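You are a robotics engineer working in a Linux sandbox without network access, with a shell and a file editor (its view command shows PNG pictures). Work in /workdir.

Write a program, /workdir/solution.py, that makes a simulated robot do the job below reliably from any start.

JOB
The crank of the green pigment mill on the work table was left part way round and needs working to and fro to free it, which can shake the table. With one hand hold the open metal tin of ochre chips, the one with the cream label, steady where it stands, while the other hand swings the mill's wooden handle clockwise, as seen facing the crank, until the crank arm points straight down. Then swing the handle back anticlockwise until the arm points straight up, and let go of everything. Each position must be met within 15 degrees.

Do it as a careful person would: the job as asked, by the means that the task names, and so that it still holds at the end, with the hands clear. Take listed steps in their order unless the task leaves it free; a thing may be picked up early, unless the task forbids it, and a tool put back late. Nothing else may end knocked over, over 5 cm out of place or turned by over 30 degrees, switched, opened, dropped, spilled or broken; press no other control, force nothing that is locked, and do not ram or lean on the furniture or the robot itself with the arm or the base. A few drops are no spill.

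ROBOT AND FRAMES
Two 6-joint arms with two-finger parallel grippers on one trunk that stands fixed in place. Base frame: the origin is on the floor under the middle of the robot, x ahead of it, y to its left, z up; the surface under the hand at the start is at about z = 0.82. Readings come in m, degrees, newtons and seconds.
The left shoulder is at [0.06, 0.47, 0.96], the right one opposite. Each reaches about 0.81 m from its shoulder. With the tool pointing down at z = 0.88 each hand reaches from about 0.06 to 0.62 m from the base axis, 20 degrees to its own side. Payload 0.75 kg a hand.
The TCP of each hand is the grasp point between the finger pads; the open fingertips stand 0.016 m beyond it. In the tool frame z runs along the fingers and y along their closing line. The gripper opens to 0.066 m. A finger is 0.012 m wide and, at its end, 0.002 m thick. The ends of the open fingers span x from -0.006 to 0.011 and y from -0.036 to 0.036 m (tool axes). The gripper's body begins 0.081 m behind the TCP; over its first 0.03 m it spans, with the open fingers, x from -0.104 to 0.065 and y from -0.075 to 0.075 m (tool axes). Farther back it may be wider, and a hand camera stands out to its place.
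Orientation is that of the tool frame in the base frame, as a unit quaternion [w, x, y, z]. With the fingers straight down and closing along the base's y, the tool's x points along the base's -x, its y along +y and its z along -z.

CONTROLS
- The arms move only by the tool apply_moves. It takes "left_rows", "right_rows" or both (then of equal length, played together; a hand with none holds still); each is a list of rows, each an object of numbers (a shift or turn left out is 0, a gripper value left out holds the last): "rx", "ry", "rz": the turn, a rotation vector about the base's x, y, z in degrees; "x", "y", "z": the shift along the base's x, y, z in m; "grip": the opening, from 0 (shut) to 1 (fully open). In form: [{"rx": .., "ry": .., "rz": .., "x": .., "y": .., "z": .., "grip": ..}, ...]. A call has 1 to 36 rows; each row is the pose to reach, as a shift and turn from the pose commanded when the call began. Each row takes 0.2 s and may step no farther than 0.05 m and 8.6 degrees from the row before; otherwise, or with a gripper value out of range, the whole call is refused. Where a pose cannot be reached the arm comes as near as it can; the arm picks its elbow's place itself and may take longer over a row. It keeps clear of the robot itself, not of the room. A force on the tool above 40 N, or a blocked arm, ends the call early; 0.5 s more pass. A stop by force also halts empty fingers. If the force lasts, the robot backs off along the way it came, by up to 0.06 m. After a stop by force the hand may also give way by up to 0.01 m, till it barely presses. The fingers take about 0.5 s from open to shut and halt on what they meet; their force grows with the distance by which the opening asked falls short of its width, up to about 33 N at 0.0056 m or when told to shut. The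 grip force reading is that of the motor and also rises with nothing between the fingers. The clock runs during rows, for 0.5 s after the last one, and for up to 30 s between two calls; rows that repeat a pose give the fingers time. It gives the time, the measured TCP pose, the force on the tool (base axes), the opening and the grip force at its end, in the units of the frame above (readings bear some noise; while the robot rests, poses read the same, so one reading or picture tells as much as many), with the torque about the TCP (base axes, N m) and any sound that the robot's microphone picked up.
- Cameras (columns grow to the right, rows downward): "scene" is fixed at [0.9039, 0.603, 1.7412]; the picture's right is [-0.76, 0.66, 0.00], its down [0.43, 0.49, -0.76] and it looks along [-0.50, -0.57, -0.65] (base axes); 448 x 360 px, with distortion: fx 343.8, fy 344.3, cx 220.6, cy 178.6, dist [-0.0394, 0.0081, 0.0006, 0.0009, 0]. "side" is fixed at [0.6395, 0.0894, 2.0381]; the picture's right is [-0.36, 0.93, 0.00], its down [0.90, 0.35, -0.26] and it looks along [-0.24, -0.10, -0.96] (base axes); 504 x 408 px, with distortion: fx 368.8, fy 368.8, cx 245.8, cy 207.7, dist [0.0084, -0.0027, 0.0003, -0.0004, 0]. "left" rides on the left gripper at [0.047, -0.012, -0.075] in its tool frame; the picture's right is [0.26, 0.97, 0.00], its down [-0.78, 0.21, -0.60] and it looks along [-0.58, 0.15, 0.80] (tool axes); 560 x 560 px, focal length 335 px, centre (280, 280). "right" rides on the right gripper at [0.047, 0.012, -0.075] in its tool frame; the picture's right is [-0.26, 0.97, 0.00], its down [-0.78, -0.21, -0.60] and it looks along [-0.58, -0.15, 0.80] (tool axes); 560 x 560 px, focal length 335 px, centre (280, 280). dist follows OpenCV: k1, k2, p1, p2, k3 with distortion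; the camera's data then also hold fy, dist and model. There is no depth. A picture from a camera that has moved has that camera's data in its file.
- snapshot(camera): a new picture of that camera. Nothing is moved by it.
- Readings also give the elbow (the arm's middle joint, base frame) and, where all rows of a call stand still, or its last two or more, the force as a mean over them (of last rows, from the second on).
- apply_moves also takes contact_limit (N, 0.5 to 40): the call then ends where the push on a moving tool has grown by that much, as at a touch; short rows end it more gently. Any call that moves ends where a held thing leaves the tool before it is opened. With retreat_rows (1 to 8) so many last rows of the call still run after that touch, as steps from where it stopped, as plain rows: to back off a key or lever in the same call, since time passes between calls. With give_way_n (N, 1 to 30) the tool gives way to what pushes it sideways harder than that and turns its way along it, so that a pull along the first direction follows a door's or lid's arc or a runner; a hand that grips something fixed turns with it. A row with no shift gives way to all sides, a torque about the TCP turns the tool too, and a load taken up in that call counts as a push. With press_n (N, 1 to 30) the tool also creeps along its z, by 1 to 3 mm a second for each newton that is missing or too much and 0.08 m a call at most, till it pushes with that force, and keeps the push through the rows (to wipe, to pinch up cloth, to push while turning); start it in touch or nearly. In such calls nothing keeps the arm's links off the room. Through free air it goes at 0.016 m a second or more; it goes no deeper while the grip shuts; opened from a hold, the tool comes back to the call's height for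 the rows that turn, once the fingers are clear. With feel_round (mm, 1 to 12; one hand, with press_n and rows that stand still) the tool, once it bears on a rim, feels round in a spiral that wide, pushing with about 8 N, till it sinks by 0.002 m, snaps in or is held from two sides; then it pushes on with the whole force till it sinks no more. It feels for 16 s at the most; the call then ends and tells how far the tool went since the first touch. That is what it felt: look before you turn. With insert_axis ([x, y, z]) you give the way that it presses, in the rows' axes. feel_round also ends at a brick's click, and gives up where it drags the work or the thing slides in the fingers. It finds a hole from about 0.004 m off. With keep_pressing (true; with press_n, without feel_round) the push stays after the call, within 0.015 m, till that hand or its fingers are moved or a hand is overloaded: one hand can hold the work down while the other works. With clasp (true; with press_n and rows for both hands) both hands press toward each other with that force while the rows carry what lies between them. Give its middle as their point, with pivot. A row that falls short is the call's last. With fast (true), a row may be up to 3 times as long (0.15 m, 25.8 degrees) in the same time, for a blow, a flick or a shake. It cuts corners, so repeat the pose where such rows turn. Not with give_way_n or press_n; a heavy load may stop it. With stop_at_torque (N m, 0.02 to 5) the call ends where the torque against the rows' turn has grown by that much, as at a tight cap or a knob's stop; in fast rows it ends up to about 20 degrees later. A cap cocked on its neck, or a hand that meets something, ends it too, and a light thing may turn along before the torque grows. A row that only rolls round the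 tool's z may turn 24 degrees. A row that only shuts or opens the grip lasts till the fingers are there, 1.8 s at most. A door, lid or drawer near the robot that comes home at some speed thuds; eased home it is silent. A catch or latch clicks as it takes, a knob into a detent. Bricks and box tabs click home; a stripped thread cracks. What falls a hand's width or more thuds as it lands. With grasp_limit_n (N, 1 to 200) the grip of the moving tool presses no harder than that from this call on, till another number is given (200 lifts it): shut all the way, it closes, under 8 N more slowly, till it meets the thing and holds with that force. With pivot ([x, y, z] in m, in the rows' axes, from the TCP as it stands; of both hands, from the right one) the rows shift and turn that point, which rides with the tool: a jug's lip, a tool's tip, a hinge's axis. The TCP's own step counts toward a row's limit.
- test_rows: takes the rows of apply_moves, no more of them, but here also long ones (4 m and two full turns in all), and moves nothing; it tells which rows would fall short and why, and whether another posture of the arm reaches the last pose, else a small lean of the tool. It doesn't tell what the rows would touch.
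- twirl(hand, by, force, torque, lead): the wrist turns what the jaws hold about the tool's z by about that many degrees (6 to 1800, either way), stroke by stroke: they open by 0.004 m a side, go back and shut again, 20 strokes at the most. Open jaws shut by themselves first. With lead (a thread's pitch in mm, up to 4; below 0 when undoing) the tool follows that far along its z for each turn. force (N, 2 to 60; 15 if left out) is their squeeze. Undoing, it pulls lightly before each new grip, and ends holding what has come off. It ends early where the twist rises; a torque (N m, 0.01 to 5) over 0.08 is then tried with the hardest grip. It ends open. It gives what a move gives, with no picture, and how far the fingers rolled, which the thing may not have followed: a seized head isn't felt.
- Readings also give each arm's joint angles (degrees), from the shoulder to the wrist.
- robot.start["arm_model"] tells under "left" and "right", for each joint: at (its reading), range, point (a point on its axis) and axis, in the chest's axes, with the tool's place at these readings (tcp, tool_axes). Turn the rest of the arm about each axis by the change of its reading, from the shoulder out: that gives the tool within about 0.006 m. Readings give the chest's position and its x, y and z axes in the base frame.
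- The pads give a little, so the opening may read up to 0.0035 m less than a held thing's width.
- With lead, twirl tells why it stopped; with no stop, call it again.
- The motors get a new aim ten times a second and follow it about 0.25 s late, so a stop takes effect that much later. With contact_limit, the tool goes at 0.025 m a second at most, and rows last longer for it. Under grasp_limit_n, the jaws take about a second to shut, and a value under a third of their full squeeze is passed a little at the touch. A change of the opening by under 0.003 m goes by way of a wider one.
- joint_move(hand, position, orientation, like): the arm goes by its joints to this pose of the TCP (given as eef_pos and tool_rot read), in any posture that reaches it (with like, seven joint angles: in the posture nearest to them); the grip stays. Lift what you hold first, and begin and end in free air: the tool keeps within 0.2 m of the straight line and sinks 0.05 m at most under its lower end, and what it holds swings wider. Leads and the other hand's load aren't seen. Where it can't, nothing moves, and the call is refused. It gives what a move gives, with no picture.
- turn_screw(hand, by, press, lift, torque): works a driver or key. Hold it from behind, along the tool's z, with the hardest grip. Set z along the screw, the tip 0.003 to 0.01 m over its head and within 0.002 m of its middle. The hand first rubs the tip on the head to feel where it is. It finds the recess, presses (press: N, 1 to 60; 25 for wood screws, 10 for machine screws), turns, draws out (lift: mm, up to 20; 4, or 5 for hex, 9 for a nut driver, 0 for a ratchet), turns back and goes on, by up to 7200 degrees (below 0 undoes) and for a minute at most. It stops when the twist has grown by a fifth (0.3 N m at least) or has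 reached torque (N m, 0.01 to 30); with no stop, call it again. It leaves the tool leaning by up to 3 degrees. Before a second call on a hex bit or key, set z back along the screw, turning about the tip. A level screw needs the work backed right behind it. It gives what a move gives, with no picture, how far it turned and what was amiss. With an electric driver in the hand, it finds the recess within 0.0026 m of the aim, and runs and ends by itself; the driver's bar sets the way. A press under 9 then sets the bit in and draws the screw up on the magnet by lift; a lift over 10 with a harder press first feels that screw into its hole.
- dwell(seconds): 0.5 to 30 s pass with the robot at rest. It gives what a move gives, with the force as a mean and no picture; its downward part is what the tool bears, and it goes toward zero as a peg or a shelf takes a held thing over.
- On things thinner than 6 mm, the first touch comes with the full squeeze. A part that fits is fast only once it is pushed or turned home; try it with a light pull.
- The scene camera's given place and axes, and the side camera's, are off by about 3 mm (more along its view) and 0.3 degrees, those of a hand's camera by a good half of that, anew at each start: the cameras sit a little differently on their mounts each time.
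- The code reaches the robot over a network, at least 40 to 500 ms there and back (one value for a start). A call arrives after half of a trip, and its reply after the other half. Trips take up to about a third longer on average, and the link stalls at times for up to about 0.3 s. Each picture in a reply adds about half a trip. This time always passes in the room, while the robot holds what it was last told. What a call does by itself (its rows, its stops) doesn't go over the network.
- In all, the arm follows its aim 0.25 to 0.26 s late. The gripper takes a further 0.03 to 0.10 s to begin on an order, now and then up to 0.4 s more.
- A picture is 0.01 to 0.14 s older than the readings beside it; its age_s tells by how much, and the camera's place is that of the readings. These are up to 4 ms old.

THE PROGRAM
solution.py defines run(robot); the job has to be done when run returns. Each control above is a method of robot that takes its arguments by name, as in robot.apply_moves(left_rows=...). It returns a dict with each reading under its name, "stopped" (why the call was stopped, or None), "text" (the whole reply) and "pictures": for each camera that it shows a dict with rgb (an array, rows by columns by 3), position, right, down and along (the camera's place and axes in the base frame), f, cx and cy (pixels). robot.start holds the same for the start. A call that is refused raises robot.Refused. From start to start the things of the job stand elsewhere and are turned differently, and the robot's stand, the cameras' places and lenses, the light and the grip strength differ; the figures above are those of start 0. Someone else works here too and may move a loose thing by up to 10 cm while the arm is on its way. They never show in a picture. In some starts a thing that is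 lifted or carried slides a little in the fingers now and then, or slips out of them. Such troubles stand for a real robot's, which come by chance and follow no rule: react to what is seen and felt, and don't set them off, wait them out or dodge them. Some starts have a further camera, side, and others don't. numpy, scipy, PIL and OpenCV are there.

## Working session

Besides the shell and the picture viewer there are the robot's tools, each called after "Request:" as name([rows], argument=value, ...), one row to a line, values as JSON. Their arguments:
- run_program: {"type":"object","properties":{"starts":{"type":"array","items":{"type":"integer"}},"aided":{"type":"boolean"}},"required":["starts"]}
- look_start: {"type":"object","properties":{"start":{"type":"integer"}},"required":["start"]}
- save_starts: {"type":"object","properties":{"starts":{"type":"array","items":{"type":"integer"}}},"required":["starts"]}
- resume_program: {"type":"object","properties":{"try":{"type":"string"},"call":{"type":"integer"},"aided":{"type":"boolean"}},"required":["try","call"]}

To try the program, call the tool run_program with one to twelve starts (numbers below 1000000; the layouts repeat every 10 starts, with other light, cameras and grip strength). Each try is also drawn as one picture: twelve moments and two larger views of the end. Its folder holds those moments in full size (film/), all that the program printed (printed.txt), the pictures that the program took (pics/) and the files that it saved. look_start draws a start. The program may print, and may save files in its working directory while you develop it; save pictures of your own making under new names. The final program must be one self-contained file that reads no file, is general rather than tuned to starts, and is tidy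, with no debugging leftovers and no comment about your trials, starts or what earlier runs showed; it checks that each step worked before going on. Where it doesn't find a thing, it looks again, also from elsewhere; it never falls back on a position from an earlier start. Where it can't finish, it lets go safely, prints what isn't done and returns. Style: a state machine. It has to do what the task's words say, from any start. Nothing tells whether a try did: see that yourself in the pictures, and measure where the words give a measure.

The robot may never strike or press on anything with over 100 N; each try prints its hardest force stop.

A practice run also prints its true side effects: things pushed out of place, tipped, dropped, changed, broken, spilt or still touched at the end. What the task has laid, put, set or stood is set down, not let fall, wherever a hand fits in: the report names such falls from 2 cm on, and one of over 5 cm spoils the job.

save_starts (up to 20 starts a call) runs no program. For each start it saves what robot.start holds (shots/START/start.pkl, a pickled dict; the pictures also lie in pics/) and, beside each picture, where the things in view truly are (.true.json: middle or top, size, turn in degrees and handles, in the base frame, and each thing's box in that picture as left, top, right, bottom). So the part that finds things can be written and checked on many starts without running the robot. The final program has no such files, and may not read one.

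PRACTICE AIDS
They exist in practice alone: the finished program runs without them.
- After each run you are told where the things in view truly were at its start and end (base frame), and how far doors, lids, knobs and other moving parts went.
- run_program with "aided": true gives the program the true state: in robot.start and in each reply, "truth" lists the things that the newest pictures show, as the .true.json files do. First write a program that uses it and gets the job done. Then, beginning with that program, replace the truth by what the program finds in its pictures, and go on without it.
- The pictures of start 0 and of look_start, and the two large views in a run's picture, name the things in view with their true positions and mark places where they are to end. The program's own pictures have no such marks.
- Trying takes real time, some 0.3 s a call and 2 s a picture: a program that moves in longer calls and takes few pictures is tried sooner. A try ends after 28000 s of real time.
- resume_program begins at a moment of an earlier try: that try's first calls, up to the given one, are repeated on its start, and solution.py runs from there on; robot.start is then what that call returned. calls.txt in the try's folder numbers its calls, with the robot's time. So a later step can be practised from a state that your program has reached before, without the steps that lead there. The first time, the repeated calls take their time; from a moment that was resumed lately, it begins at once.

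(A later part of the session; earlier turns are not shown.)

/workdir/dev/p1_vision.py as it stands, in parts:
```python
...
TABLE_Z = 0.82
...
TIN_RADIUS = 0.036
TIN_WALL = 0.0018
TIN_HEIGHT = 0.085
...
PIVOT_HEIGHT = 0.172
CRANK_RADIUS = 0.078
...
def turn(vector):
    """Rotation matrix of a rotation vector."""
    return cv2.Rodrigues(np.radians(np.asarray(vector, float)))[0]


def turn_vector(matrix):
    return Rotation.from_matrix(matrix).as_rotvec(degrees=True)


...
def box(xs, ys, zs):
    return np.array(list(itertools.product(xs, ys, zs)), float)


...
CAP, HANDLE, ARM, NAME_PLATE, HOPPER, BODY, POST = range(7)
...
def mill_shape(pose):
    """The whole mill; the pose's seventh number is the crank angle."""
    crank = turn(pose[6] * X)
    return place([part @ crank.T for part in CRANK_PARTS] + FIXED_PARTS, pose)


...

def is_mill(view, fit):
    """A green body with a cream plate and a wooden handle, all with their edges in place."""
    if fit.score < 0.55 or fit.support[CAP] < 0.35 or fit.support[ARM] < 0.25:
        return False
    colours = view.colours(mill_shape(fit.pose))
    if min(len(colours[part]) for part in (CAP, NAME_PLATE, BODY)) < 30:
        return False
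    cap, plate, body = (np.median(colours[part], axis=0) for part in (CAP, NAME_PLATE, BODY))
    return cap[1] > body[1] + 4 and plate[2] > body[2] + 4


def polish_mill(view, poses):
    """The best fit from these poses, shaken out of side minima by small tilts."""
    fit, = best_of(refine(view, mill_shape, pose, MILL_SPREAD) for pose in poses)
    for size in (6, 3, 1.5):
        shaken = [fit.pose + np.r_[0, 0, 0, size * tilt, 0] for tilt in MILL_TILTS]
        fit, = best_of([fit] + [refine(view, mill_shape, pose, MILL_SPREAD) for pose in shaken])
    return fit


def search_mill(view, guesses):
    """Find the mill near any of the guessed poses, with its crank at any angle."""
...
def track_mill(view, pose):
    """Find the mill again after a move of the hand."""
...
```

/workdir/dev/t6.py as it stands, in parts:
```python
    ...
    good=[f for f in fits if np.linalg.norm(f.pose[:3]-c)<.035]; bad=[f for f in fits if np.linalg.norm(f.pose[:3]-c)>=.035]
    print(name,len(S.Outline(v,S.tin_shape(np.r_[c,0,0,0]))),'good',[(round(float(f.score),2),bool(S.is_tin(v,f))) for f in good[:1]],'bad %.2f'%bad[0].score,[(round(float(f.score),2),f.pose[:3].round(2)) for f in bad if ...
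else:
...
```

```bash
cd /workdir/dev; export OMP_NUM_THREADS=1 OPENBLAS_NUM_THREADS=1; python3 - <<'E'
s=open('p1_vision.py').read()
a=s.index("def is_mill");b=s.index("def polish_mill")
s=s[:a]+'''def is_mill(view, fit):
    """The edges are in place, and the body is greener than the handle or the name plate."""
    if fit.score < 0.62:
        return False
    colours = view.colours(mill_shape(fit.pose))
    if len(colours[BODY]) < 100:
        return False
    body = np.median(colours[BODY], axis=0)
    return any(len(colours[part]) > 30 and np.median(colours[part][:, channel]) > body[channel] + 4
               for part, channel in ((CAP, 1), (NAME_PLATE, 2)))


def shows_crank(fit):
    return fit.support[[CAP, HANDLE]].max() > 0.5 and fit.support[ARM] > 0.3


'''+s[b:]
open('p1_vision.py','w').write(s)
E
cat > p2_job.py <<'E'


# ----------------------------------------------------------------------------- motion

class Setback(Exception):
    """A step did not work out."""


class Hand:
    """One arm with its gripper and camera. All poses are as the readings give them."""

    MAX_ROWS = 36

    def __init__(self, robot, side, readings, view_type):
        self.robot, self.side, self.readings, self.view_type = robot, side, readings, view_type
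        model = robot.start["arm_model"][side]
        shoulder, elbow, wrist = np.array(model["point"])[[1, 3, 5]]
        self.shoulder = readings["chest position"] + shoulder @ np.array(readings["chest axes"])
        self.arm_length = np.linalg.norm(elbow - shoulder) + np.linalg.norm(wrist - elbow)
        self.hand_length = np.linalg.norm(model["tcp"] - wrist)

    @property
    def position(self):
        return np.array(self.readings[f"{self.side}_eef_pos"])

    @property
    def rotation(self):
        return Rotation.from_quat(np.roll(self.readings[f"{self.side}_tool_rot"], -1)).as_matrix()

    @property
    def opening(self):
        return self.readings[f"{self.side}_opening"]

    @property
    def force(self):
        return np.array(self.readings[f"{self.side}_wrist_force"])

    def spare_reach(self, position, rotation):
        wrist = position - self.hand_length * rotation[:, 2]
        return self.arm_length - np.linalg.norm(wrist - self.shoulder)

    def look(self):
        reply = self.robot.snapshot(camera=self.side)
        return self.view_type(reply["pictures"][self.side], self.position, self.rotation, self.opening)

    def send(self, rows):
        reply = self.robot.apply_moves(**{f"{self.side}_rows": rows})
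        self.readings.update(reply)
        if reply["stopped"]:
            raise Setback(f"the {self.side} hand was stopped: {reply['stopped']}")

    def play(self, moves):
        """Go through shifts and turns, six numbers each, from the pose last commanded."""
        self.send([dict(zip(("x", "y", "z", "rx", "ry", "rz"), map(float, move))) for move in moves])

    def go(self, position, rotation=None, pace=0.03):
        """Go in a straight line, at most pace metres a row."""
        swing = np.zeros(3) if rotation is None else turn_vector(rotation @ self.rotation.T)
        shift = position - self.position
        rows = int(max(np.linalg.norm(shift) / pace, np.linalg.norm(swing) / 7)) + 1
        calls = -(-rows // self.MAX_ROWS)
        shares = np.linspace(0, 1 / calls, -(-rows // calls) + 1)[1:]
        for _ in range(calls):
            self.play(np.outer(shares, np.r_[shift, swing]))

    def grip(self, *openings):
        self.send([{"grip": float(opening)} for opening in openings])


def hand_axes(dip):
    """The fingers point ahead, dipped below the level by that angle, and close along y."""
    return turn((90 + dip) * Y)


Grasp = namedtuple("Grasp", "slant depth")


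def in_mill_frame(grasp, angle, standoff=0.0):
    """The hand's pose on the handle, or in front of it, at that crank angle.

    The handle doesn't spin on its arm, so the hand rolls with the crank. It slants
    toward the shaft's line, which keeps its body clear of what lies on the table.
    """
    position = turn(angle * X) @ [grasp.depth - standoff, 0, CRANK_RADIUS + 0.002]
    return position, turn((angle - DOWN) * X) @ hand_axes(grasp.slant)


def at_mill(mill, grasp, angle, standoff=0.0):
    """The same pose in the base frame, for a mill seen at that pose."""
    position, rotation = in_mill_frame(grasp, angle, standoff)
    axes = turn(mill[3:6])
    return mill[:3] + axes @ position, axes @ rotation


class Arc:
    """The poses that the hand must read while it truly follows the handle.

    The readings' error changes as the wrist rolls. Sightings of the mill at several
    rolls give that change, and the sighting at the handle itself anchors it.
    """

    def __init__(self, grasp, sightings, anchor):
        self.grasp = grasp
        self.weights = np.linalg.lstsq([self.terms(angle) for angle, _ in sightings],
                                       [offset for _, offset in sightings], rcond=None)[0]
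        angle, offset = anchor
        self.weights[0] += offset - self.terms(angle) @ self.weights

    @staticmethod
    def sighting(angle, mill, hand_position):
        """What a pose in the mill's frame lacks to be the reading, at that roll."""
        truly = turn(mill[3:6]).T @ (hand_position - mill[:3])
        return angle, np.r_[hand_position - truly, mill[3:6]]

    @staticmethod
    def terms(angle):
        return np.array([1, np.cos(np.radians(angle)), np.sin(np.radians(angle))])

    def pose(self, angle):
        offset = self.terms(angle) @ self.weights
        position, rotation = in_mill_frame(self.grasp, angle)
        return position + offset[:3], turn(offset[3:]) @ rotation

    def angle_at(self, position):
        return min(np.arange(UP - 30, DOWN + 30, 0.5), key=lambda a: np.linalg.norm(self.pose(a)[0] - position))


# -------------------------------------------------------------------------------- job

UP, DOWN = 0, 180
SHORT_OF_END = 2            # the swings aim this far inside their ends, so no stop is forced
SWING_TOLERANCE = 3
FINAL_TOLERANCE = 9
GRASPS = [Grasp(27, -0.088), Grasp(23, -0.095), Grasp(17, -0.1)]
SURVEY_STANDOFF = 0.1
SURVEY_LIFT = 0.04
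LINE_UP_STANDOFF = 0.068
HANDLE_OPENINGS = (0.015, 0.028)

TIN_GRIP_OPENING = 0.62
HOVER_HEIGHT = 0.045
PINCH_HEIGHT = -0.012
TIN_LOOKOUTS = [(0.28, 0.27), (0.4, 0.22), (0.4, 0.45), (0.26, 0.1), (0.26, 0.5), (0.4, 0.1), (0.35, 0.65)]

MAX_VISITS = 5


class Job:
    """The state machine. Each state is a method that returns the next state, or None."""

    def __init__(self, robot):
        self.robot = robot
        readings = dict(robot.start)
        self.left = Hand(robot, "left", readings, TinView)
        self.right = Hand(robot, "right", readings, MillView)
        self.tin = None
        self.held_tin = None
        self.mill = None
        self.grasp = GRASPS[0]
        self.sightings = []
        self.arc = None
        self.roll = None
        self.at_tin = False
        self.at_handle = False
        self.went_down = False
        self.came_up = False

    def run(self):
        after_setback = {
            self.find_mill: self.find_mill,
            self.find_tin: self.find_tin,
            self.hover_over_tin: self.find_tin,
            self.pinch_tin: self.find_tin,
            self.survey_swing: self.find_mill,
            self.line_up_with_handle: self.survey_swing,
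            self.grip_handle: self.inspect_crank,
            self.swing_down: self.inspect_crank,
            self.swing_up: self.inspect_crank,
            self.inspect_crank: self.inspect_crank,
        }
        visits = Counter()
        state = self.find_mill
        while state is not None:
            visits[state] += 1
            if visits[state] > MAX_VISITS:
                print(f"Giving up at {state.__name__}.")
                state = self.finish
            try:
                state = state()
            except (Setback, self.robot.Refused) as setback:
                print(f"{state.__name__}: {setback}")
                state = after_setback.get(state)

    # States

    def find_mill(self):
        self.leave_handle()
        ahead = self.right.position[1]
        for aside in (0, 0.07, -0.07, 0.18, -0.18):
            self.right.go(np.array([0.45, ahead + aside, TABLE_Z + 0.3]), hand_axes(45))
            view = self.right.look()
            pivots = box(np.arange(0.66, 0.95, 0.04), ahead + aside + np.array([-0.09, 0, 0.09]),
                         [TABLE_Z + PIVOT_HEIGHT])
            fit = search_mill(view, [np.r_[pivot, roll * X] for pivot in pivots for roll in (-4, 0, 4)])
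            if is_mill(view, fit) and shows_crank(fit):
                self.mill, self.sightings = fit.pose, []
                return self.survey_swing
        raise Setback("the mill is not in sight")

    def survey_swing(self):
        """Go through the swing in free air, to learn how the readings err along it."""
        self.leave_handle()
        self.grasp = self.reachable_grasp()
        self.sightings = []
        for angle in np.linspace(DOWN, UP, 5):
            for aside in (0, 0.02):
                self.stand_off(angle, aside * Y)
                if self.see_mill():
                    self.sightings.append(Arc.sighting(angle, self.mill, self.right.position))
                    break
        if len(self.sightings) < 4:
            raise Setback("lost sight of the mill")
        return self.line_up_with_handle if self.holds_tin() else self.find_tin

    def find_tin(self):
        self.leave_handle()
        self.leave_tin()
        for x, y in TIN_LOOKOUTS:
            self.left.go(np.array([x, y, TABLE_Z + 0.34]), hand_axes(90))
            if self.see_tin(TABLE_Z + TIN_HEIGHT):
                return self.hover_over_tin
        raise Setback("the tin is not in sight")

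    def hover_over_tin(self):
        self.left.go(*self.at_tin_wall(0.11))
        self.left.grip(TIN_GRIP_OPENING)
        for _ in range(6):
            if not self.see_tin():
                raise Setback("the tin is no longer where it was")
            position, rotation = self.at_tin_wall(HOVER_HEIGHT)
            if np.linalg.norm(position - self.left.position) < 0.005:
                return self.pinch_tin
            self.left.go(position, rotation, pace=0.02)
        raise Setback("the hand does not settle over the tin")

    def pinch_tin(self):
        """The tin is wider than the gripper opens, so one finger goes inside its wall."""
        self.at_tin = True
        for _ in range(5):
            self.left.go(*self.at_tin_wall(PINCH_HEIGHT), pace=0.012)
            if not self.see_tin() or np.linalg.norm(self.pinch_miss()) > 0.015:
                raise Setback("the tin's wall is not between the fingers")
            if (abs(self.pinch_miss()) < [0.003, 0.002, 0.004]).all():
                break
        self.left.grip(0.45, 0.3, 0.2, 0.12, 0.06, 0, 0)
        if not self.holds_tin():
            raise Setback("the fingers missed the tin's wall")
        return self.line_up_with_handle

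    def line_up_with_handle(self):
        if not UP - 15 < self.mill[6] < DOWN + 15:
            raise Setback("the crank stands outside the wrist's range")
        self.stand_off(self.mill[6])
        for _ in range(6):
            if not self.see_mill(with_crank=True):
                raise Setback("lost sight of the handle")
            position, rotation = at_mill(self.mill, self.grasp, self.mill[6], LINE_UP_STANDOFF)
            if np.linalg.norm(position - self.right.position) < 0.007:
                return self.grip_handle if self.holds_tin() else self.find_tin
            self.right.go(position, rotation, pace=0.02)
        raise Setback("the hand does not settle in front of the handle")

    def grip_handle(self):
        self.at_handle = True
        position, rotation = at_mill(self.mill, self.grasp, self.mill[6])
        for _ in range(4):
            self.right.go(position, rotation, pace=0.012)
            if not self.see_mill():
                raise Setback("the handle is not between the fingers")
            position, rotation = at_mill(self.mill, self.grasp, self.mill[6])
            if np.linalg.norm(position - self.right.position) < 0.003:
                break
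        self.roll = self.mill[6]
        self.arc = Arc(self.grasp, self.sightings, Arc.sighting(self.roll, self.mill, self.right.position))
        self.right.grip(0.7, 0.5, 0.35, 0, 0)
        self.check_handle_grip()
        return self.swing_up if self.went_down else self.swing_down

    def swing_down(self):
        self.swing(DOWN - SHORT_OF_END)
        self.went_down = True
        return self.swing_up if self.holds_tin() else self.find_tin

    def swing_up(self):
        self.swing(UP + SHORT_OF_END)
        return self.inspect_crank

    def inspect_crank(self):
        """Let go of the handle and see where the crank has come to rest."""
        self.leave_handle()
        for aside in (0, 0.025, -0.025):
            self.stand_off(self.mill[6], aside * Y)
            if self.see_mill(with_crank=True):
                self.came_up = self.went_down and abs(self.mill[6] - UP) < FINAL_TOLERANCE
                return self.finish if self.came_up else self.line_up_with_handle
        raise Setback("the crank is not in sight")

    def finish(self):
        for step in (self.leave_handle, self.leave_tin, self.withdraw):
            for _ in range(3):
                try:
                    step()
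                    break
                except (Setback, self.robot.Refused) as setback:
                    print(f"{step.__name__}: {setback}")
        checks = {
            "swinging the crank down": self.went_down,
            "swinging the crank back up": self.came_up,
            "letting go": not (self.at_handle or self.at_tin),
        }
        undone = [what for what, done in checks.items() if not done]
        print("Not done: " + "; ".join(undone) + "." if undone else "Done.")

    # The tin

    def see_tin(self, height=None):
        fit = search_tin(self.left.look(), self.tin[2] if height is None else height)
        if fit is not None:
            self.tin = fit.pose
        return fit is not None

    def at_tin_wall(self, height):
        """The pose astride the tin's wall, with the fingers closing across the line of reach."""
        dx, dy, _ = self.tin[:3] - self.left.shoulder
        axes = turn(self.tin[3:6]) @ turn(np.degrees(np.arctan2(dy, dx)) * Z)
        return self.tin[:3] + axes @ [0, TIN_WALL / 2 - TIN_RADIUS, height], axes @ hand_axes(90)

    def pinch_miss(self):
        """The way from the fingers to their place on the tin's wall, in the tool's axes."""
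        return (self.at_tin_wall(PINCH_HEIGHT)[0] - self.left.position) @ self.left.rotation

    def holds_tin(self):
        return (self.at_tin and self.left.opening < 0.006 and (self.see_tin() or self.see_tin())
                and (abs(self.pinch_miss()) < [0.012, 0.006, 0.012]).all())

    def leave_tin(self):
        if self.at_tin:
            self.left.grip(0.1, 0.25, TIN_GRIP_OPENING, TIN_GRIP_OPENING)
            if self.left.opening < 0.025:
                raise Setback("the left fingers did not open")
            self.left.go(self.left.position + 0.09 * Z, pace=0.015)
            self.at_tin = False

    # The crank

    def see_mill(self, with_crank=False):
        view = self.right.look()
        fit = track_mill(view, self.mill)
        seen = is_mill(view, fit) and (shows_crank(fit) or not with_crank)
        if seen:
            self.mill = fit.pose
        return seen

    def reachable_grasp(self):
        """The most slanted grasp that leaves the elbow some bend all through the swing."""
        for grasp in GRASPS:
            poses = (in_mill_frame(grasp, angle) for angle in np.linspace(UP, DOWN, 7))
            if all(self.right.spare_reach(self.mill[:3] + position, rotation) > 0.022 for position, rotation in poses):
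                return grasp
        return GRASPS[-1]

    def stand_off(self, angle, aside=0.0):
        position, rotation = at_mill(self.mill, self.grasp, angle, SURVEY_STANDOFF)
        self.right.go(position + SURVEY_LIFT * Z + aside, rotation)

    def check_handle_grip(self):
        if not HANDLE_OPENINGS[0] < self.right.opening < HANDLE_OPENINGS[1]:
            raise Setback("the fingers do not hold the handle")

    def swing(self, goal):
        """Follow the arc in short stretches, each from where the crank has got to."""
        for _ in range(16):
            angle = self.mill[6] = self.arc.angle_at(self.right.position)
            self.check_handle_grip()
            left_over = goal - angle
            if abs(left_over) <= SWING_TOLERANCE:
                return
            stretch = np.clip(left_over if abs(left_over) < 15 else 0.7 * left_over, -30, 30)
            shares = np.linspace(0, 1, int(max(abs(stretch), abs(angle + stretch - self.roll)) / 5) + 2)[1:]
            start, start_rotation = self.arc.pose(angle)[0], self.arc.pose(self.roll)[1]
            moves = []
            for share in shares:
                position = self.arc.pose(angle + share * stretch)[0]
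                rotation = self.arc.pose(self.roll + share * (angle + stretch - self.roll))[1]
                moves.append(np.r_[position - start, turn_vector(rotation @ start_rotation.T)])
            self.roll = angle + stretch
            self.right.play(moves)
        raise Setback("the crank does not follow")

    def leave_handle(self):
        if self.at_handle:
            self.right.grip(1, 1)
            if self.right.opening < 0.045:
                raise Setback("the right fingers did not open")
            self.right.go(self.right.position - turn(self.mill[3:6]) @ (LINE_UP_STANDOFF * X), pace=0.015)
            self.at_handle = False

    def withdraw(self):
        self.right.go(self.right.position - 0.06 * X + 0.03 * Z)
        self.left.go(np.r_[self.left.position[:2], TABLE_Z + 0.26])


def run(robot):
    Job(robot).run()
E
cat > p3_dev.py <<'E'


# ---- development logging
import pickle as _pk
_LOG=[]; _TXT=[]
def _say(*a): _TXT.append(' '.join(str(x) for x in a))
_send=Hand.send
def _s(self,rows):
    try: _send(self,rows)
    finally:
        L=self.readings;h=self.side
        _say('  ',h[0],'t',L['time_s'],'p',L[h+'_eef_pos'],'F',L[h+'_wrist_force'],'M',L[h+'_moment'],'op',L[h+'_opening'],L[h+'_gripper_force'],'q',np.round(L[h+'_joint angles']).astype(int),[v for k,v in L.items() if 'sound' in k or 'heard' in k] or '')
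Hand.send=_s
def _look(self):
    reply=self.robot.snapshot(camera=self.side)
    rd={k:v for k,v in {**self.readings,**reply}.items() if k not in('pictures','arm_model')}
    _LOG.append(dict(tag='',cam=self.side,pic=reply['pictures'][self.side],read=rd))
    for t in reply.get('truth',[]):
        if t['name']=='ochre tin' and self.side=='left': _say('     true tin',t['centre'],t['yaw'],t['tilt'],t['foot_top_z'])
        if t['name']=='mill crank' and self.side=='right': _say('     true crank',t['now'])
    return self.view_type(reply["pictures"][self.side], self.position, self.rotation, self.opening)
Hand.look=_look
_ism=is_mill
def is_mill(view,fit):
    ok=_ism(view,fit); line='     mill #%d %s %.2f %s %s %s'%(len(_LOG)-1,ok,fit.score,fit.support.round(1),(fit.pose[:3]*1000).round(),fit.pose[3:].round(1))
    if _TXT[-1]!=line: _say(line)
    return ok
_st=search_tin
def search_tin(view,h):
    fit=_st(view,h); _say('     tin #%d'%(len(_LOG)-1),*([None] if fit is None else ['%.2f'%fit.score,(fit.pose[:3]*1000).round(1),fit.pose[3:5].round(1)])); return fit
_aa=Arc.angle_at
def _a(self,p):
    a=_aa(self,p); _say('     angle',a,'off',((p-self.pose(a)[0])*1000).round(1),[t['now'] for t in _JOB.right.readings.get('truth',[]) if t['name']=='mill crank'] or ''); return a
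Arc.angle_at=_a
def _wrap(name):
    f=getattr(Job,name)
    def g(self): _say('STATE',name,*([self.grasp] if name=='grip_handle' else [])); return f(self)
    g.__name__=name; setattr(Job,name,g)
for _n in 'find_mill survey_swing find_tin hover_over_tin pinch_tin line_up_with_handle grip_handle swing_down swing_up inspect_crank finish'.split(): _wrap(_n)
def run(robot):
    global _JOB
    try:
        _JOB=Job(robot); _JOB.run()
    finally:
        _pk.dump(_LOG,open('log.pkl','wb')); open('trace.txt','w').write('\n'.join(_TXT)+'\n')
E
cat p1_vision.py p2_job.py p3_dev.py > ../solution.py; cd ..; python3 -c "import solution"; cd dev; sed -i "s/'bad %.2f'%bad\[0\].score/'bad %.2f'%(bad[0].score if bad else 0)/" t6.py; python3 t6.py tin | tail -33 | awk '{printf "%s | ", $0} NR%2==0{print ""}'
```

```text
004_start2:8 61 good [(0.76, True)] bad 0.00 [] 0.3 | 004_start4:5 0 good [] bad 0.26 [] 0.3 | 
004_start4:6 90 good [(0.83, True)] bad 0.57 [] 0.3 | 004_start4:7 71 good [(0.79, True)] bad 0.13 [] 0.3 | 
004_start4:8 58 good [(0.8, True)] bad 0.31 [] 0.3 | 004_start6:5 81 good [(0.86, True)] bad 0.35 [] 0.3 | 
004_start6:6 90 good [(0.85, True)] bad 0.37 [] 0.3 | 004_start6:7 70 good [(0.84, True)] bad 0.11 [] 0.3 | 
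004_start6:8 60 good [(0.81, True)] bad 0.19 [] 0.3 | 004_start9:5 81 good [(0.82, True)] bad 0.32 [] 0.3 | 
004_start9:6 90 good [(0.84, True)] bad 0.35 [] 0.3 | 004_start9:7 71 good [(0.82, True)] bad 0.14 [] 0.3 | 
004_start9:8 60 good [(0.79, True)] bad 0.35 [] 0.3 | 0 89 good [(0.83, True)] bad 0.29 [] 0.3 | 
1 52 good [(0.78, True)] bad 0.36 [] 0.3 | 10 89 good [(0.83, True)] bad 0.29 [] 0.2 | 
11 50 good [(0.79, True)] bad 0.29 [] 0.3 | 12 24 good [(0.73, True)] bad 0.50 [] 0.2 | 
13 87 good [(0.85, True)] bad 0.36 [] 0.2 | 14 0 good [] bad 0.34 [] 0.2 | 
15 78 good [(0.85, True)] bad 0.38 [] 0.3 | 16 0 good [] bad 0.33 [] 0.2 | 
17 0 good [] bad 0.29 [] 0.3 | 18 65 good [(0.83, True)] bad 0.36 [] 0.2 | 
19 82 good [(0.84, True)] bad 0.36 [] 0.3 | 2 25 good [(0.74, True)] bad 0.52 [] 0.2 | 
3 87 good [(0.83, True)] bad 0.33 [] 0.2 | 4 0 good [] bad 0.30 [] 0.2 | 
5 78 good [(0.85, True)] bad 0.36 [] 0.2 | 6 0 good [] bad 0.32 [] 0.3 | 
7 0 good [] bad 0.28 [] 0.3 | 8 65 good [(0.78, True)] bad 0.31 [] 0.3 | 
9 82 good [(0.84, True)] bad 0.36 [] 0.3 | 
```

Request:
run_program(starts=[9,4], aided=true)

```text
start 9: the program ran to its end; ended at 99 s after 59 calls; force stops 0; side effects: none; picture: runs/008_start9/film.png
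truly, at the start (base frame, m): ochre tin middle [0.368, 0.271, 0.862], turned -91.0 degrees; mill crank middle [0.776, -0.25, 1.032], turned to 45.0 degrees (shut 0.0, open 360.0)
truly, at the end (base frame, m): ochre tin middle [0.366, 0.275, 0.862], turned -83.0 degrees; mill crank middle [0.776, -0.213, 1.049], turned to 2.8 degrees (shut 0.0, open 360.0); mortar middle [0.65, -0.096, 0.865], turned -90.0 degrees; pestle middle [0.61, -0.276, 0.839], turned -78.0 degrees; kitchen scale tare button middle [0.576, 0.134, 0.839], slid to -0.0 (shut 0.0, open 0.002); kitchen scale middle [0.665, 0.184, 0.829], turned -93.0 degrees; teaspoon middle [0.66, 0.039, 0.827], turned 2.0 degrees
truly, parts that move: mill crank turns from 0 (shut) to 360 (open) degrees: 45 at the start, 2.8 to 176.9 on the way, 2.8 at the end; kitchen scale tare button slides from 0 (shut) to 2 (open) mm: -0 at the start, -0 to -0 on the way, -0 at the end; paper drawer slides from 0 (shut) to 360 (open) mm: 0 at the start, 0 to 0 on the way, 0 at the end
Done.

start 4: the program ran to its end; ended at 85 s after 56 calls; force stops 0; side effects: none; picture: runs/008_start4/film.png
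truly, at the start (base frame, m): ochre tin middle [0.285, 0.183, 0.862], turned 98.0 degrees; mill crank middle [0.726, -0.4, 1.032], turned to 45.0 degrees (shut 0.0, open 360.0); pestle middle [0.507, -0.38, 0.839], turned -78.0 degrees; mortar middle [0.547, -0.2, 0.865], turned -90.0 degrees; pigment jar middle [0.56, 0.463, 0.843], turned 85.0 degrees; pigment jar middle [0.551, 0.548, 0.843], turned -35.0 degrees; pigment jar middle [0.594, 0.51, 0.843], turned -70.0 degrees
truly, at the end (base frame, m): ochre tin middle [0.283, 0.185, 0.862], turned 102.0 degrees; mill crank middle [0.726, -0.358, 1.049], turned to -1.9 degrees (shut 0.0, open 360.0); pestle middle [0.507, -0.38, 0.839], turned -78.0 degrees; mortar middle [0.547, -0.2, 0.865], turned -90.0 degrees; kitchen scale tare button middle [0.473, 0.03, 0.839], slid to -0.0 (shut 0.0, open 0.002); kitchen scale middle [0.562, 0.08, 0.829], turned -93.0 degrees; teaspoon middle [0.557, -0.065, 0.827], turned 2.0 degrees
truly, parts that move: mill crank turns from 0 (shut) to 360 (open) degrees: 45 at the start, -1.9 to 174.4 on the way, -1.9 at the end; kitchen scale tare button slides from 0 (shut) to 2 (open) mm: -0 at the start, -0 to -0 on the way, -0 at the end; paper drawer slides from 0 (shut) to 360 (open) mm: 0 at the start, 0 to 0 on the way, 0 at the end
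Done.
```

```bash
cd /workdir; ls; ls runs | tail -20; cat dev/p1_vision.py
```

```text
dev
pics
runs
shots
solution.py
start0
summ.py
002_start0
003_start9
004_start1
004_start2
004_start4
004_start6
004_start9
005_start1
006_start4
006_start9
007_start0
007_start1
007_start14
007_start23
007_start9
008_start4
008_start9
"""Hold the ochre tin with the left hand while the right hand works the mill's crank.

The arms' readings are several degrees off the truth, so each hand finds its thing
with its own camera, by fitting the thing's outline to the edges in the picture, and
moves by what it sees. Crank angles count clockwise from straight up, as seen facing
the crank. Lengths are in metres and angles in degrees.
"""
import itertools
from collections import Counter, namedtuple

import cv2
import numpy as np
from scipy.spatial.transform import Rotation

TABLE_Z = 0.82
X, Y, Z = np.eye(3)

TIN_RADIUS = 0.036
TIN_WALL = 0.0018
TIN_HEIGHT = 0.085

# The mill's frame: origin where the shaft leaves the body, x into the mill, z up.
PIVOT_HEIGHT = 0.172
CRANK_RADIUS = 0.078
HANDLE_RADIUS = 0.0114
HANDLE_ROOT = -0.0373
HANDLE_END = -0.1168


# --------------------------------------------------------------------------- geometry

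def turn(vector):
    """Rotation matrix of a rotation vector."""
    return cv2.Rodrigues(np.radians(np.asarray(vector, float)))[0]


def turn_vector(matrix):
    return Rotation.from_matrix(matrix).as_rotvec(degrees=True)


def wrap(angle):
    return (angle + 180) % 360 - 180


def box(xs, ys, zs):
    return np.array(list(itertools.product(xs, ys, zs)), float)


def bevelled_box(xs, ys, zs, bevel):
    low, high = np.array([xs, ys, zs]).T
    return np.vstack([box(*np.c_[low + bevel * cut, high - bevel * cut]) for cut in 1 - np.eye(3)])


def circle(centre, radius, u, v):
    angles = np.linspace(0, 2 * np.pi, 48, endpoint=False)[:, None]
    return np.asarray(centre) + radius * (np.cos(angles) * u + np.sin(angles) * v)


# A shape is a list of convex parts, each given by its corners, the foremost first.
HANDLE_CAP = circle([HANDLE_END, 0, CRANK_RADIUS], HANDLE_RADIUS, Y, Z)
CRANK_PARTS = [
    HANDLE_CAP,
    np.vstack([HANDLE_CAP, HANDLE_CAP + (HANDLE_ROOT - HANDLE_END) * X]),
    bevelled_box([HANDLE_ROOT, -0.0327], [-0.009, 0.009], [-0.0067, 0.0878], 0.001),
]
FIXED_PARTS = [
    box([0], [-0.0302, 0.0302], [-0.0418, -0.0213]),
    np.vstack([circle([0.0506, 0, 0.032], 0.0168, X, Y), circle([0.0506, 0, 0.1108], 0.0658, X, Y)]),
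    bevelled_box([0, 0.105], [-0.0445, 0.0445], [-0.047, 0.032], 0.003),
    bevelled_box([0.098, 0.134], [-0.0232, 0.0232], [-0.159, 0], 0.003),
]
CAP, HANDLE, ARM, NAME_PLATE, HOPPER, BODY, POST = range(7)

TIN_MOUTH = circle([0, 0, 0], TIN_RADIUS - TIN_WALL, X, Y)

# One finger in the tool frame, with the gripper shut.
FINGER = np.vstack([
    box([-0.007, 0.008], [-0.002, 0.004], [0.018]),
    box([-0.018, 0.022], [-0.002, 0.03], [-0.045]),
    box([-0.022, 0.0], [-0.002, 0.04], [-0.08]),
])


def place(parts, pose):
    """Parts at a pose: position, then rotation vector."""
    rotation = turn(pose[3:6])
    return [pose[:3] + part @ rotation.T for part in parts]


def tin_shape(pose):
    """The tin's mouth, with its middle at the pose."""
    return place([TIN_MOUTH], pose)


def bare_mill_shape(pose):
    return place(FIXED_PARTS, pose)


def mill_shape(pose):
    """The whole mill; the pose's seventh number is the crank angle."""
    crank = turn(pose[6] * X)
    return place([part @ crank.T for part in CRANK_PARTS] + FIXED_PARTS, pose)


# ----------------------------------------------------------------------------- vision

Fit = namedtuple("Fit", "score pose support")

CHANNEL_WEIGHTS = np.float32([1, 2, 2])
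EDGE_CONTRAST = 6.0


class View:
    """A picture of a hand camera, placed where the hand's readings put it."""

    def __init__(self, picture, position, rotation, opening):
        self.origin = np.asarray(picture["position"], float)
        self.axes = np.column_stack([picture["right"], picture["down"], picture["along"]])
        self.focal = picture["f"]
        self.centre = np.array([picture["cx"], picture["cy"]]) - 0.5
        lab = cv2.cvtColor(np.asarray(picture["rgb"], np.float32) / 255, cv2.COLOR_RGB2Lab)
        self.lab = cv2.GaussianBlur(lab, (0, 0), 0.7)

        self.fingers = np.zeros(lab.shape[:2], np.uint8)
        for side in (-1, 1):
            corners = (FINGER + opening / 2 * Y) * [1, side, 1]
            self.fill(self.fingers, position + corners @ rotation.T, 1)
        self.edges = cv2.GaussianBlur(self.edge_field() * (1 - self.fingers[..., None]), (0, 0), 2.0)

    def project(self, points):
        local = (points - self.origin) @ self.axes
        return self.focal * local[..., :2] / np.maximum(local[..., 2:], 0.005) + self.centre

    def ray(self, pixel):
        direction = self.axes @ np.r_[(pixel - self.centre) / self.focal, 1]
        return direction / np.linalg.norm(direction)

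    def fill(self, mask, corners, value):
        cv2.fillConvexPoly(mask, cv2.convexHull(self.project(corners).round().astype(np.int32)), value)

    def colours(self, parts):
        """The Lab values of the pixels that each part covers."""
        owner = np.zeros_like(self.fingers)
        for number in range(len(parts), 0, -1):
            self.fill(owner, parts[number - 1], number)
        owner[self.fingers > 0] = 0
        return [self.lab[owner == number + 1] for number in range(len(parts))]


class MillView(View):
    """Counts any change of colour as an edge. Directions are kept as doubled angles."""

    def edge_field(self):
        gx, gy = gradients(self.lab * CHANNEL_WEIGHTS)
        xx, xy, yy = (gx * gx).sum(2), (gx * gy).sum(2), (gy * gy).sum(2)
        return np.dstack([xx - yy, 2 * xy]) / (xx + yy + EDGE_CONTRAST ** 2)[..., None]

    @staticmethod
    def edge_code(nx, ny):
        return nx * nx - ny * ny, 2 * nx * ny

    @staticmethod
    def contrast(inside, outside):
        return np.linalg.norm((outside - inside) * CHANNEL_WEIGHTS, axis=-1)


class TinView(View):
    """Counts only steps from dark to bright, as from the tin's inside to its rim."""

    def edge_field(self):
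        field = np.dstack(gradients(self.lab[..., 0]))
        return field / np.sqrt((field ** 2).sum(2, keepdims=True) + (2 * EDGE_CONTRAST) ** 2)

    @staticmethod
    def edge_code(nx, ny):
        return nx, ny

    @staticmethod
    def contrast(inside, outside):
        return np.maximum(outside[..., 0] - inside[..., 0], 0)


def gradients(image):
    return cv2.Sobel(image, -1, 1, 0, scale=0.25), cv2.Sobel(image, -1, 0, 1, scale=0.25)


def sample(image, pixels, border=cv2.BORDER_REPLICATE):
    return cv2.remap(image, pixels.astype(np.float32), None, cv2.INTER_LINEAR, borderMode=border, borderValue=1)


class Outline:
    """Points along what a view shows of the silhouettes of a shape's parts."""

    def __init__(self, view, parts):
        self.view = view
        hidden = view.fingers.copy()
        rows, offset = [], 0
        for number, corners in enumerate(parts):
            pixels = view.project(corners)
            first = cv2.convexHull(pixels.astype(np.float32), returnPoints=False)[:, 0]
            second = np.roll(first, -1)
            sides = pixels[second] - pixels[first]
            lengths = np.linalg.norm(sides, axis=1) + 1e-9
            ends = np.cumsum(lengths)
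            at = np.linspace(0, ends[-1], int(np.clip(ends[-1] / 3, 16, 90)), endpoint=False)
            side = np.searchsorted(ends, at, side="right")
            share = 1 - (ends[side] - at) / lengths[side]
            points = pixels[first[side]] + sides[side] * share[:, None]
            normals = sides[side, ::-1] * [1, -1] / lengths[side, None]
            seen = sample(hidden, points[None], cv2.BORDER_CONSTANT)[0] == 0
            rows.append(np.c_[first[side] + offset, second[side] + offset,
                              np.full(len(at), number), share, normals, points][seen])
            polygon = pixels[first].round().astype(np.int32)
            cv2.fillConvexPoly(hidden, polygon, 1)
            cv2.polylines(hidden, [polygon], True, 1, 3)
            offset += len(corners)
        rows = np.vstack(rows)
        self.first, self.second, self.part = rows[:, :3].astype(int).T
        self.share, self.normals, self.points = rows[:, 3:4], rows[:, 4:6], rows[:, 6:8]

    def __len__(self):
        return len(self.points)

    def outward_shift(self, parts):
        """How far each point goes along its normal if the parts move there."""
        pixels = self.view.project(np.vstack(parts))
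        moved = pixels[self.first] * (1 - self.share) + pixels[self.second] * self.share
        return ((moved - self.points) * self.normals).sum(1)

    def agreement(self, span):
        """Summed agreement with the picture's edges, for each shift of up to span pixels."""
        edges = cv2.copyMakeBorder(self.view.edges, *[span + 1] * 4, cv2.BORDER_CONSTANT)
        size = 2 * span + 1
        total = np.zeros((size, size), np.float32)
        for (u, v), (nx, ny) in zip(self.points.round().astype(int) + 1, self.normals.tolist()):
            patch, code = edges[v:v + size, u:u + size], self.view.edge_code(nx, ny)
            total += patch[..., 0] * code[0] + patch[..., 1] * code[1]
        return total


def slide(view, shape, pose, span):
    """Swing a pose about the camera to where its outline meets most edges."""
    outline = Outline(view, shape(pose))
    if len(outline) < 20:
        return Fit(0.0, pose, None)
    _, best, _, at = cv2.minMaxLoc(outline.agreement(span))
    middle = outline.points.mean(0)
    swing = np.degrees(np.cross(view.ray(middle), view.ray(middle + at - span)))
    position = view.origin + turn(swing) @ (pose[:3] - view.origin)
    return Fit(best / (len(outline) + 40), np.r_[position, pose[3:]], None)


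def refine(view, shape, prior, spread, reaches=(8, 6, 4, 3, 2, 2)):
    """Draw a shape's outline onto the nearest edges; support is each part's share of edge."""
    pose = prior
    for reach in reaches:
        parts = shape(pose)
        outline = Outline(view, parts)
        if len(outline) < 20:
            return Fit(0.0, pose, np.zeros(len(parts)))
        slopes = np.column_stack([100 * outline.outward_shift(shape(pose + nudge))
                                  for nudge in np.diag(spread) / 100])
        offsets = np.arange(-reach - 1.5, reach + 1.6, 0.5)
        profiles = sample(view.lab, outline.points[:, None] + outline.normals[:, None] * offsets[:, None])
        contrast = view.contrast(profiles[:, :-4], profiles[:, 4:]) ** 2
        inner, offsets = contrast[:, 1:-1], offsets[3:-3]
        peaks = (inner >= contrast[:, :-2]) & (inner >= contrast[:, 2:])
        strength = peaks * inner / (inner + EDGE_CONTRAST ** 2)
        step = np.zeros(len(pose))
        for width in np.geomspace(reach, max(1, reach / 4), 5):
            pull = strength * np.exp(-0.5 * ((offsets - (slopes @ step)[:, None]) / width) ** 2)
            total = pull.sum(1) + 1e-9
            weighted = slopes.T * total / (total + 0.3) / (4 * width)
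            step = np.linalg.solve(weighted @ slopes + np.eye(len(pose)),
                                   weighted @ (pull @ offsets / total) - (pose - prior) / spread)
        pose = pose + step * spread
    hits = pull.max(1)
    counts = np.bincount(outline.part, minlength=len(parts))
    return Fit(hits.sum() / (len(hits) + 10), pose, np.bincount(outline.part, hits, len(parts)) / (counts + 1))


def best_of(fits, count=1):
    return sorted(fits, key=lambda fit: -fit.score)[:count]


MILL_SPREAD = np.array([0.03, 0.03, 0.03, 6, 6, 6, 20])
MILL_TILTS = np.vstack([np.zeros(3), np.eye(3), -np.eye(3)])


def is_mill(view, fit):
    """The edges are in place, and the body is greener than the handle or the name plate."""
    if fit.score < 0.62:
        return False
    colours = view.colours(mill_shape(fit.pose))
    if len(colours[BODY]) < 100:
        return False
    body = np.median(colours[BODY], axis=0)
    return any(len(colours[part]) > 30 and np.median(colours[part][:, channel]) > body[channel] + 4
               for part, channel in ((CAP, 1), (NAME_PLATE, 2)))


def shows_crank(fit):
    return fit.support[[CAP, HANDLE]].max() > 0.5 and fit.support[ARM] > 0.3


def polish_mill(view, poses):
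    """The best fit from these poses, shaken out of side minima by small tilts."""
    fit, = best_of(refine(view, mill_shape, pose, MILL_SPREAD) for pose in poses)
    for size in (6, 3, 1.5):
        shaken = [fit.pose + np.r_[0, 0, 0, size * tilt, 0] for tilt in MILL_TILTS]
        fit, = best_of([fit] + [refine(view, mill_shape, pose, MILL_SPREAD) for pose in shaken])
    return fit


def search_mill(view, guesses):
    """Find the mill near any of the guessed poses, with its crank at any angle."""
    slid = best_of((slide(view, bare_mill_shape, guess, 50) for guess in guesses), 8)
    bare, = best_of(refine(view, bare_mill_shape, fit.pose, MILL_SPREAD[:6]) for fit in slid)
    cranks = [slide(view, lambda pose: mill_shape(pose)[:NAME_PLATE], np.r_[bare.pose, angle], 8)
              for angle in range(-90, 270, 5)]
    return polish_mill(view, [np.r_[bare.pose, fit.pose[6]] for fit in best_of(cranks, 6)])


def track_mill(view, pose):
    """Find the mill again after a move of the hand."""
    guesses = [pose + np.r_[depth * X, 0, 0, 0, 0] for depth in (-0.01, 0, 0.01)]
    fit = polish_mill(view, [pose] + [slide(view, mill_shape, guess, 40).pose for guess in guesses])
    if is_mill(view, fit):
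        return fit
    return search_mill(view, [guess[:6] for guess in guesses])


TIN_SPREAD = np.array([0.03, 0.03, 0.03, 2, 2, 1])
TIN_REACHES = (5, 3, 2, 2)


def is_tin(view, fit):
    """A bright rim of the tin's size and height, round a dark, ochre-brown inside."""
    if fit.score < 0.55 or abs(fit.pose[2] - TABLE_Z - TIN_HEIGHT) > 0.04:
        return False
    inside, = view.colours(tin_shape(fit.pose))
    light, red, yellow = np.median(inside, axis=0)
    return light < 40 and yellow > max(red, 2)


def rim_guesses(view, height):
    """Poses of the best rings of about the tin's size in a level plane at that height."""
    cell = 0.002
    xs, ys = np.arange(0.1, 0.75, cell), np.arange(-0.15, 0.85, cell)
    grid = np.dstack(np.broadcast_arrays(xs[:, None], ys[None], height))
    pixels = view.project(grid)
    light = sample(view.lab[..., 0], pixels)
    seen = sample(view.fingers, pixels, cv2.BORDER_CONSTANT) == 0
    dark = np.clip((55 - cv2.blur(light, (21, 21))) / 30, 0, 1)
    gx, gy = gradients(light)
    scale = seen / np.sqrt(gx * gx + gy * gy + (2 * EDGE_CONTRAST) ** 2)
    dy, dx = np.mgrid[-24:25, -24:25] * cell
    distance = np.hypot(dx, dy)
    guesses = []
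    for size in np.linspace(0.88, 1.12, 7):
        radius = size * (TIN_RADIUS - TIN_WALL)
        ring = np.exp(-((distance - radius) / cell) ** 2)
        ring /= ring.sum() * radius
        response = dark * (cv2.filter2D(gx * scale, -1, ring * dx) + cv2.filter2D(gy * scale, -1, ring * dy))
        for _ in range(3):
            column, row = cv2.minMaxLoc(response)[3]
            guesses.append(np.r_[view.origin + (grid[row, column] - view.origin) / size, 0, 0, 0])
            cv2.circle(response, (column, row), 10, 0, -1)
    return guesses


def search_tin(view, height):
    """The best fit anywhere in the view that passes for the tin, or None."""
    fits = (refine(view, tin_shape, guess, TIN_SPREAD, TIN_REACHES) for guess in rim_guesses(view, height))
    return next((fit for fit in best_of(fits, None) if is_tin(view, fit)), None)
```

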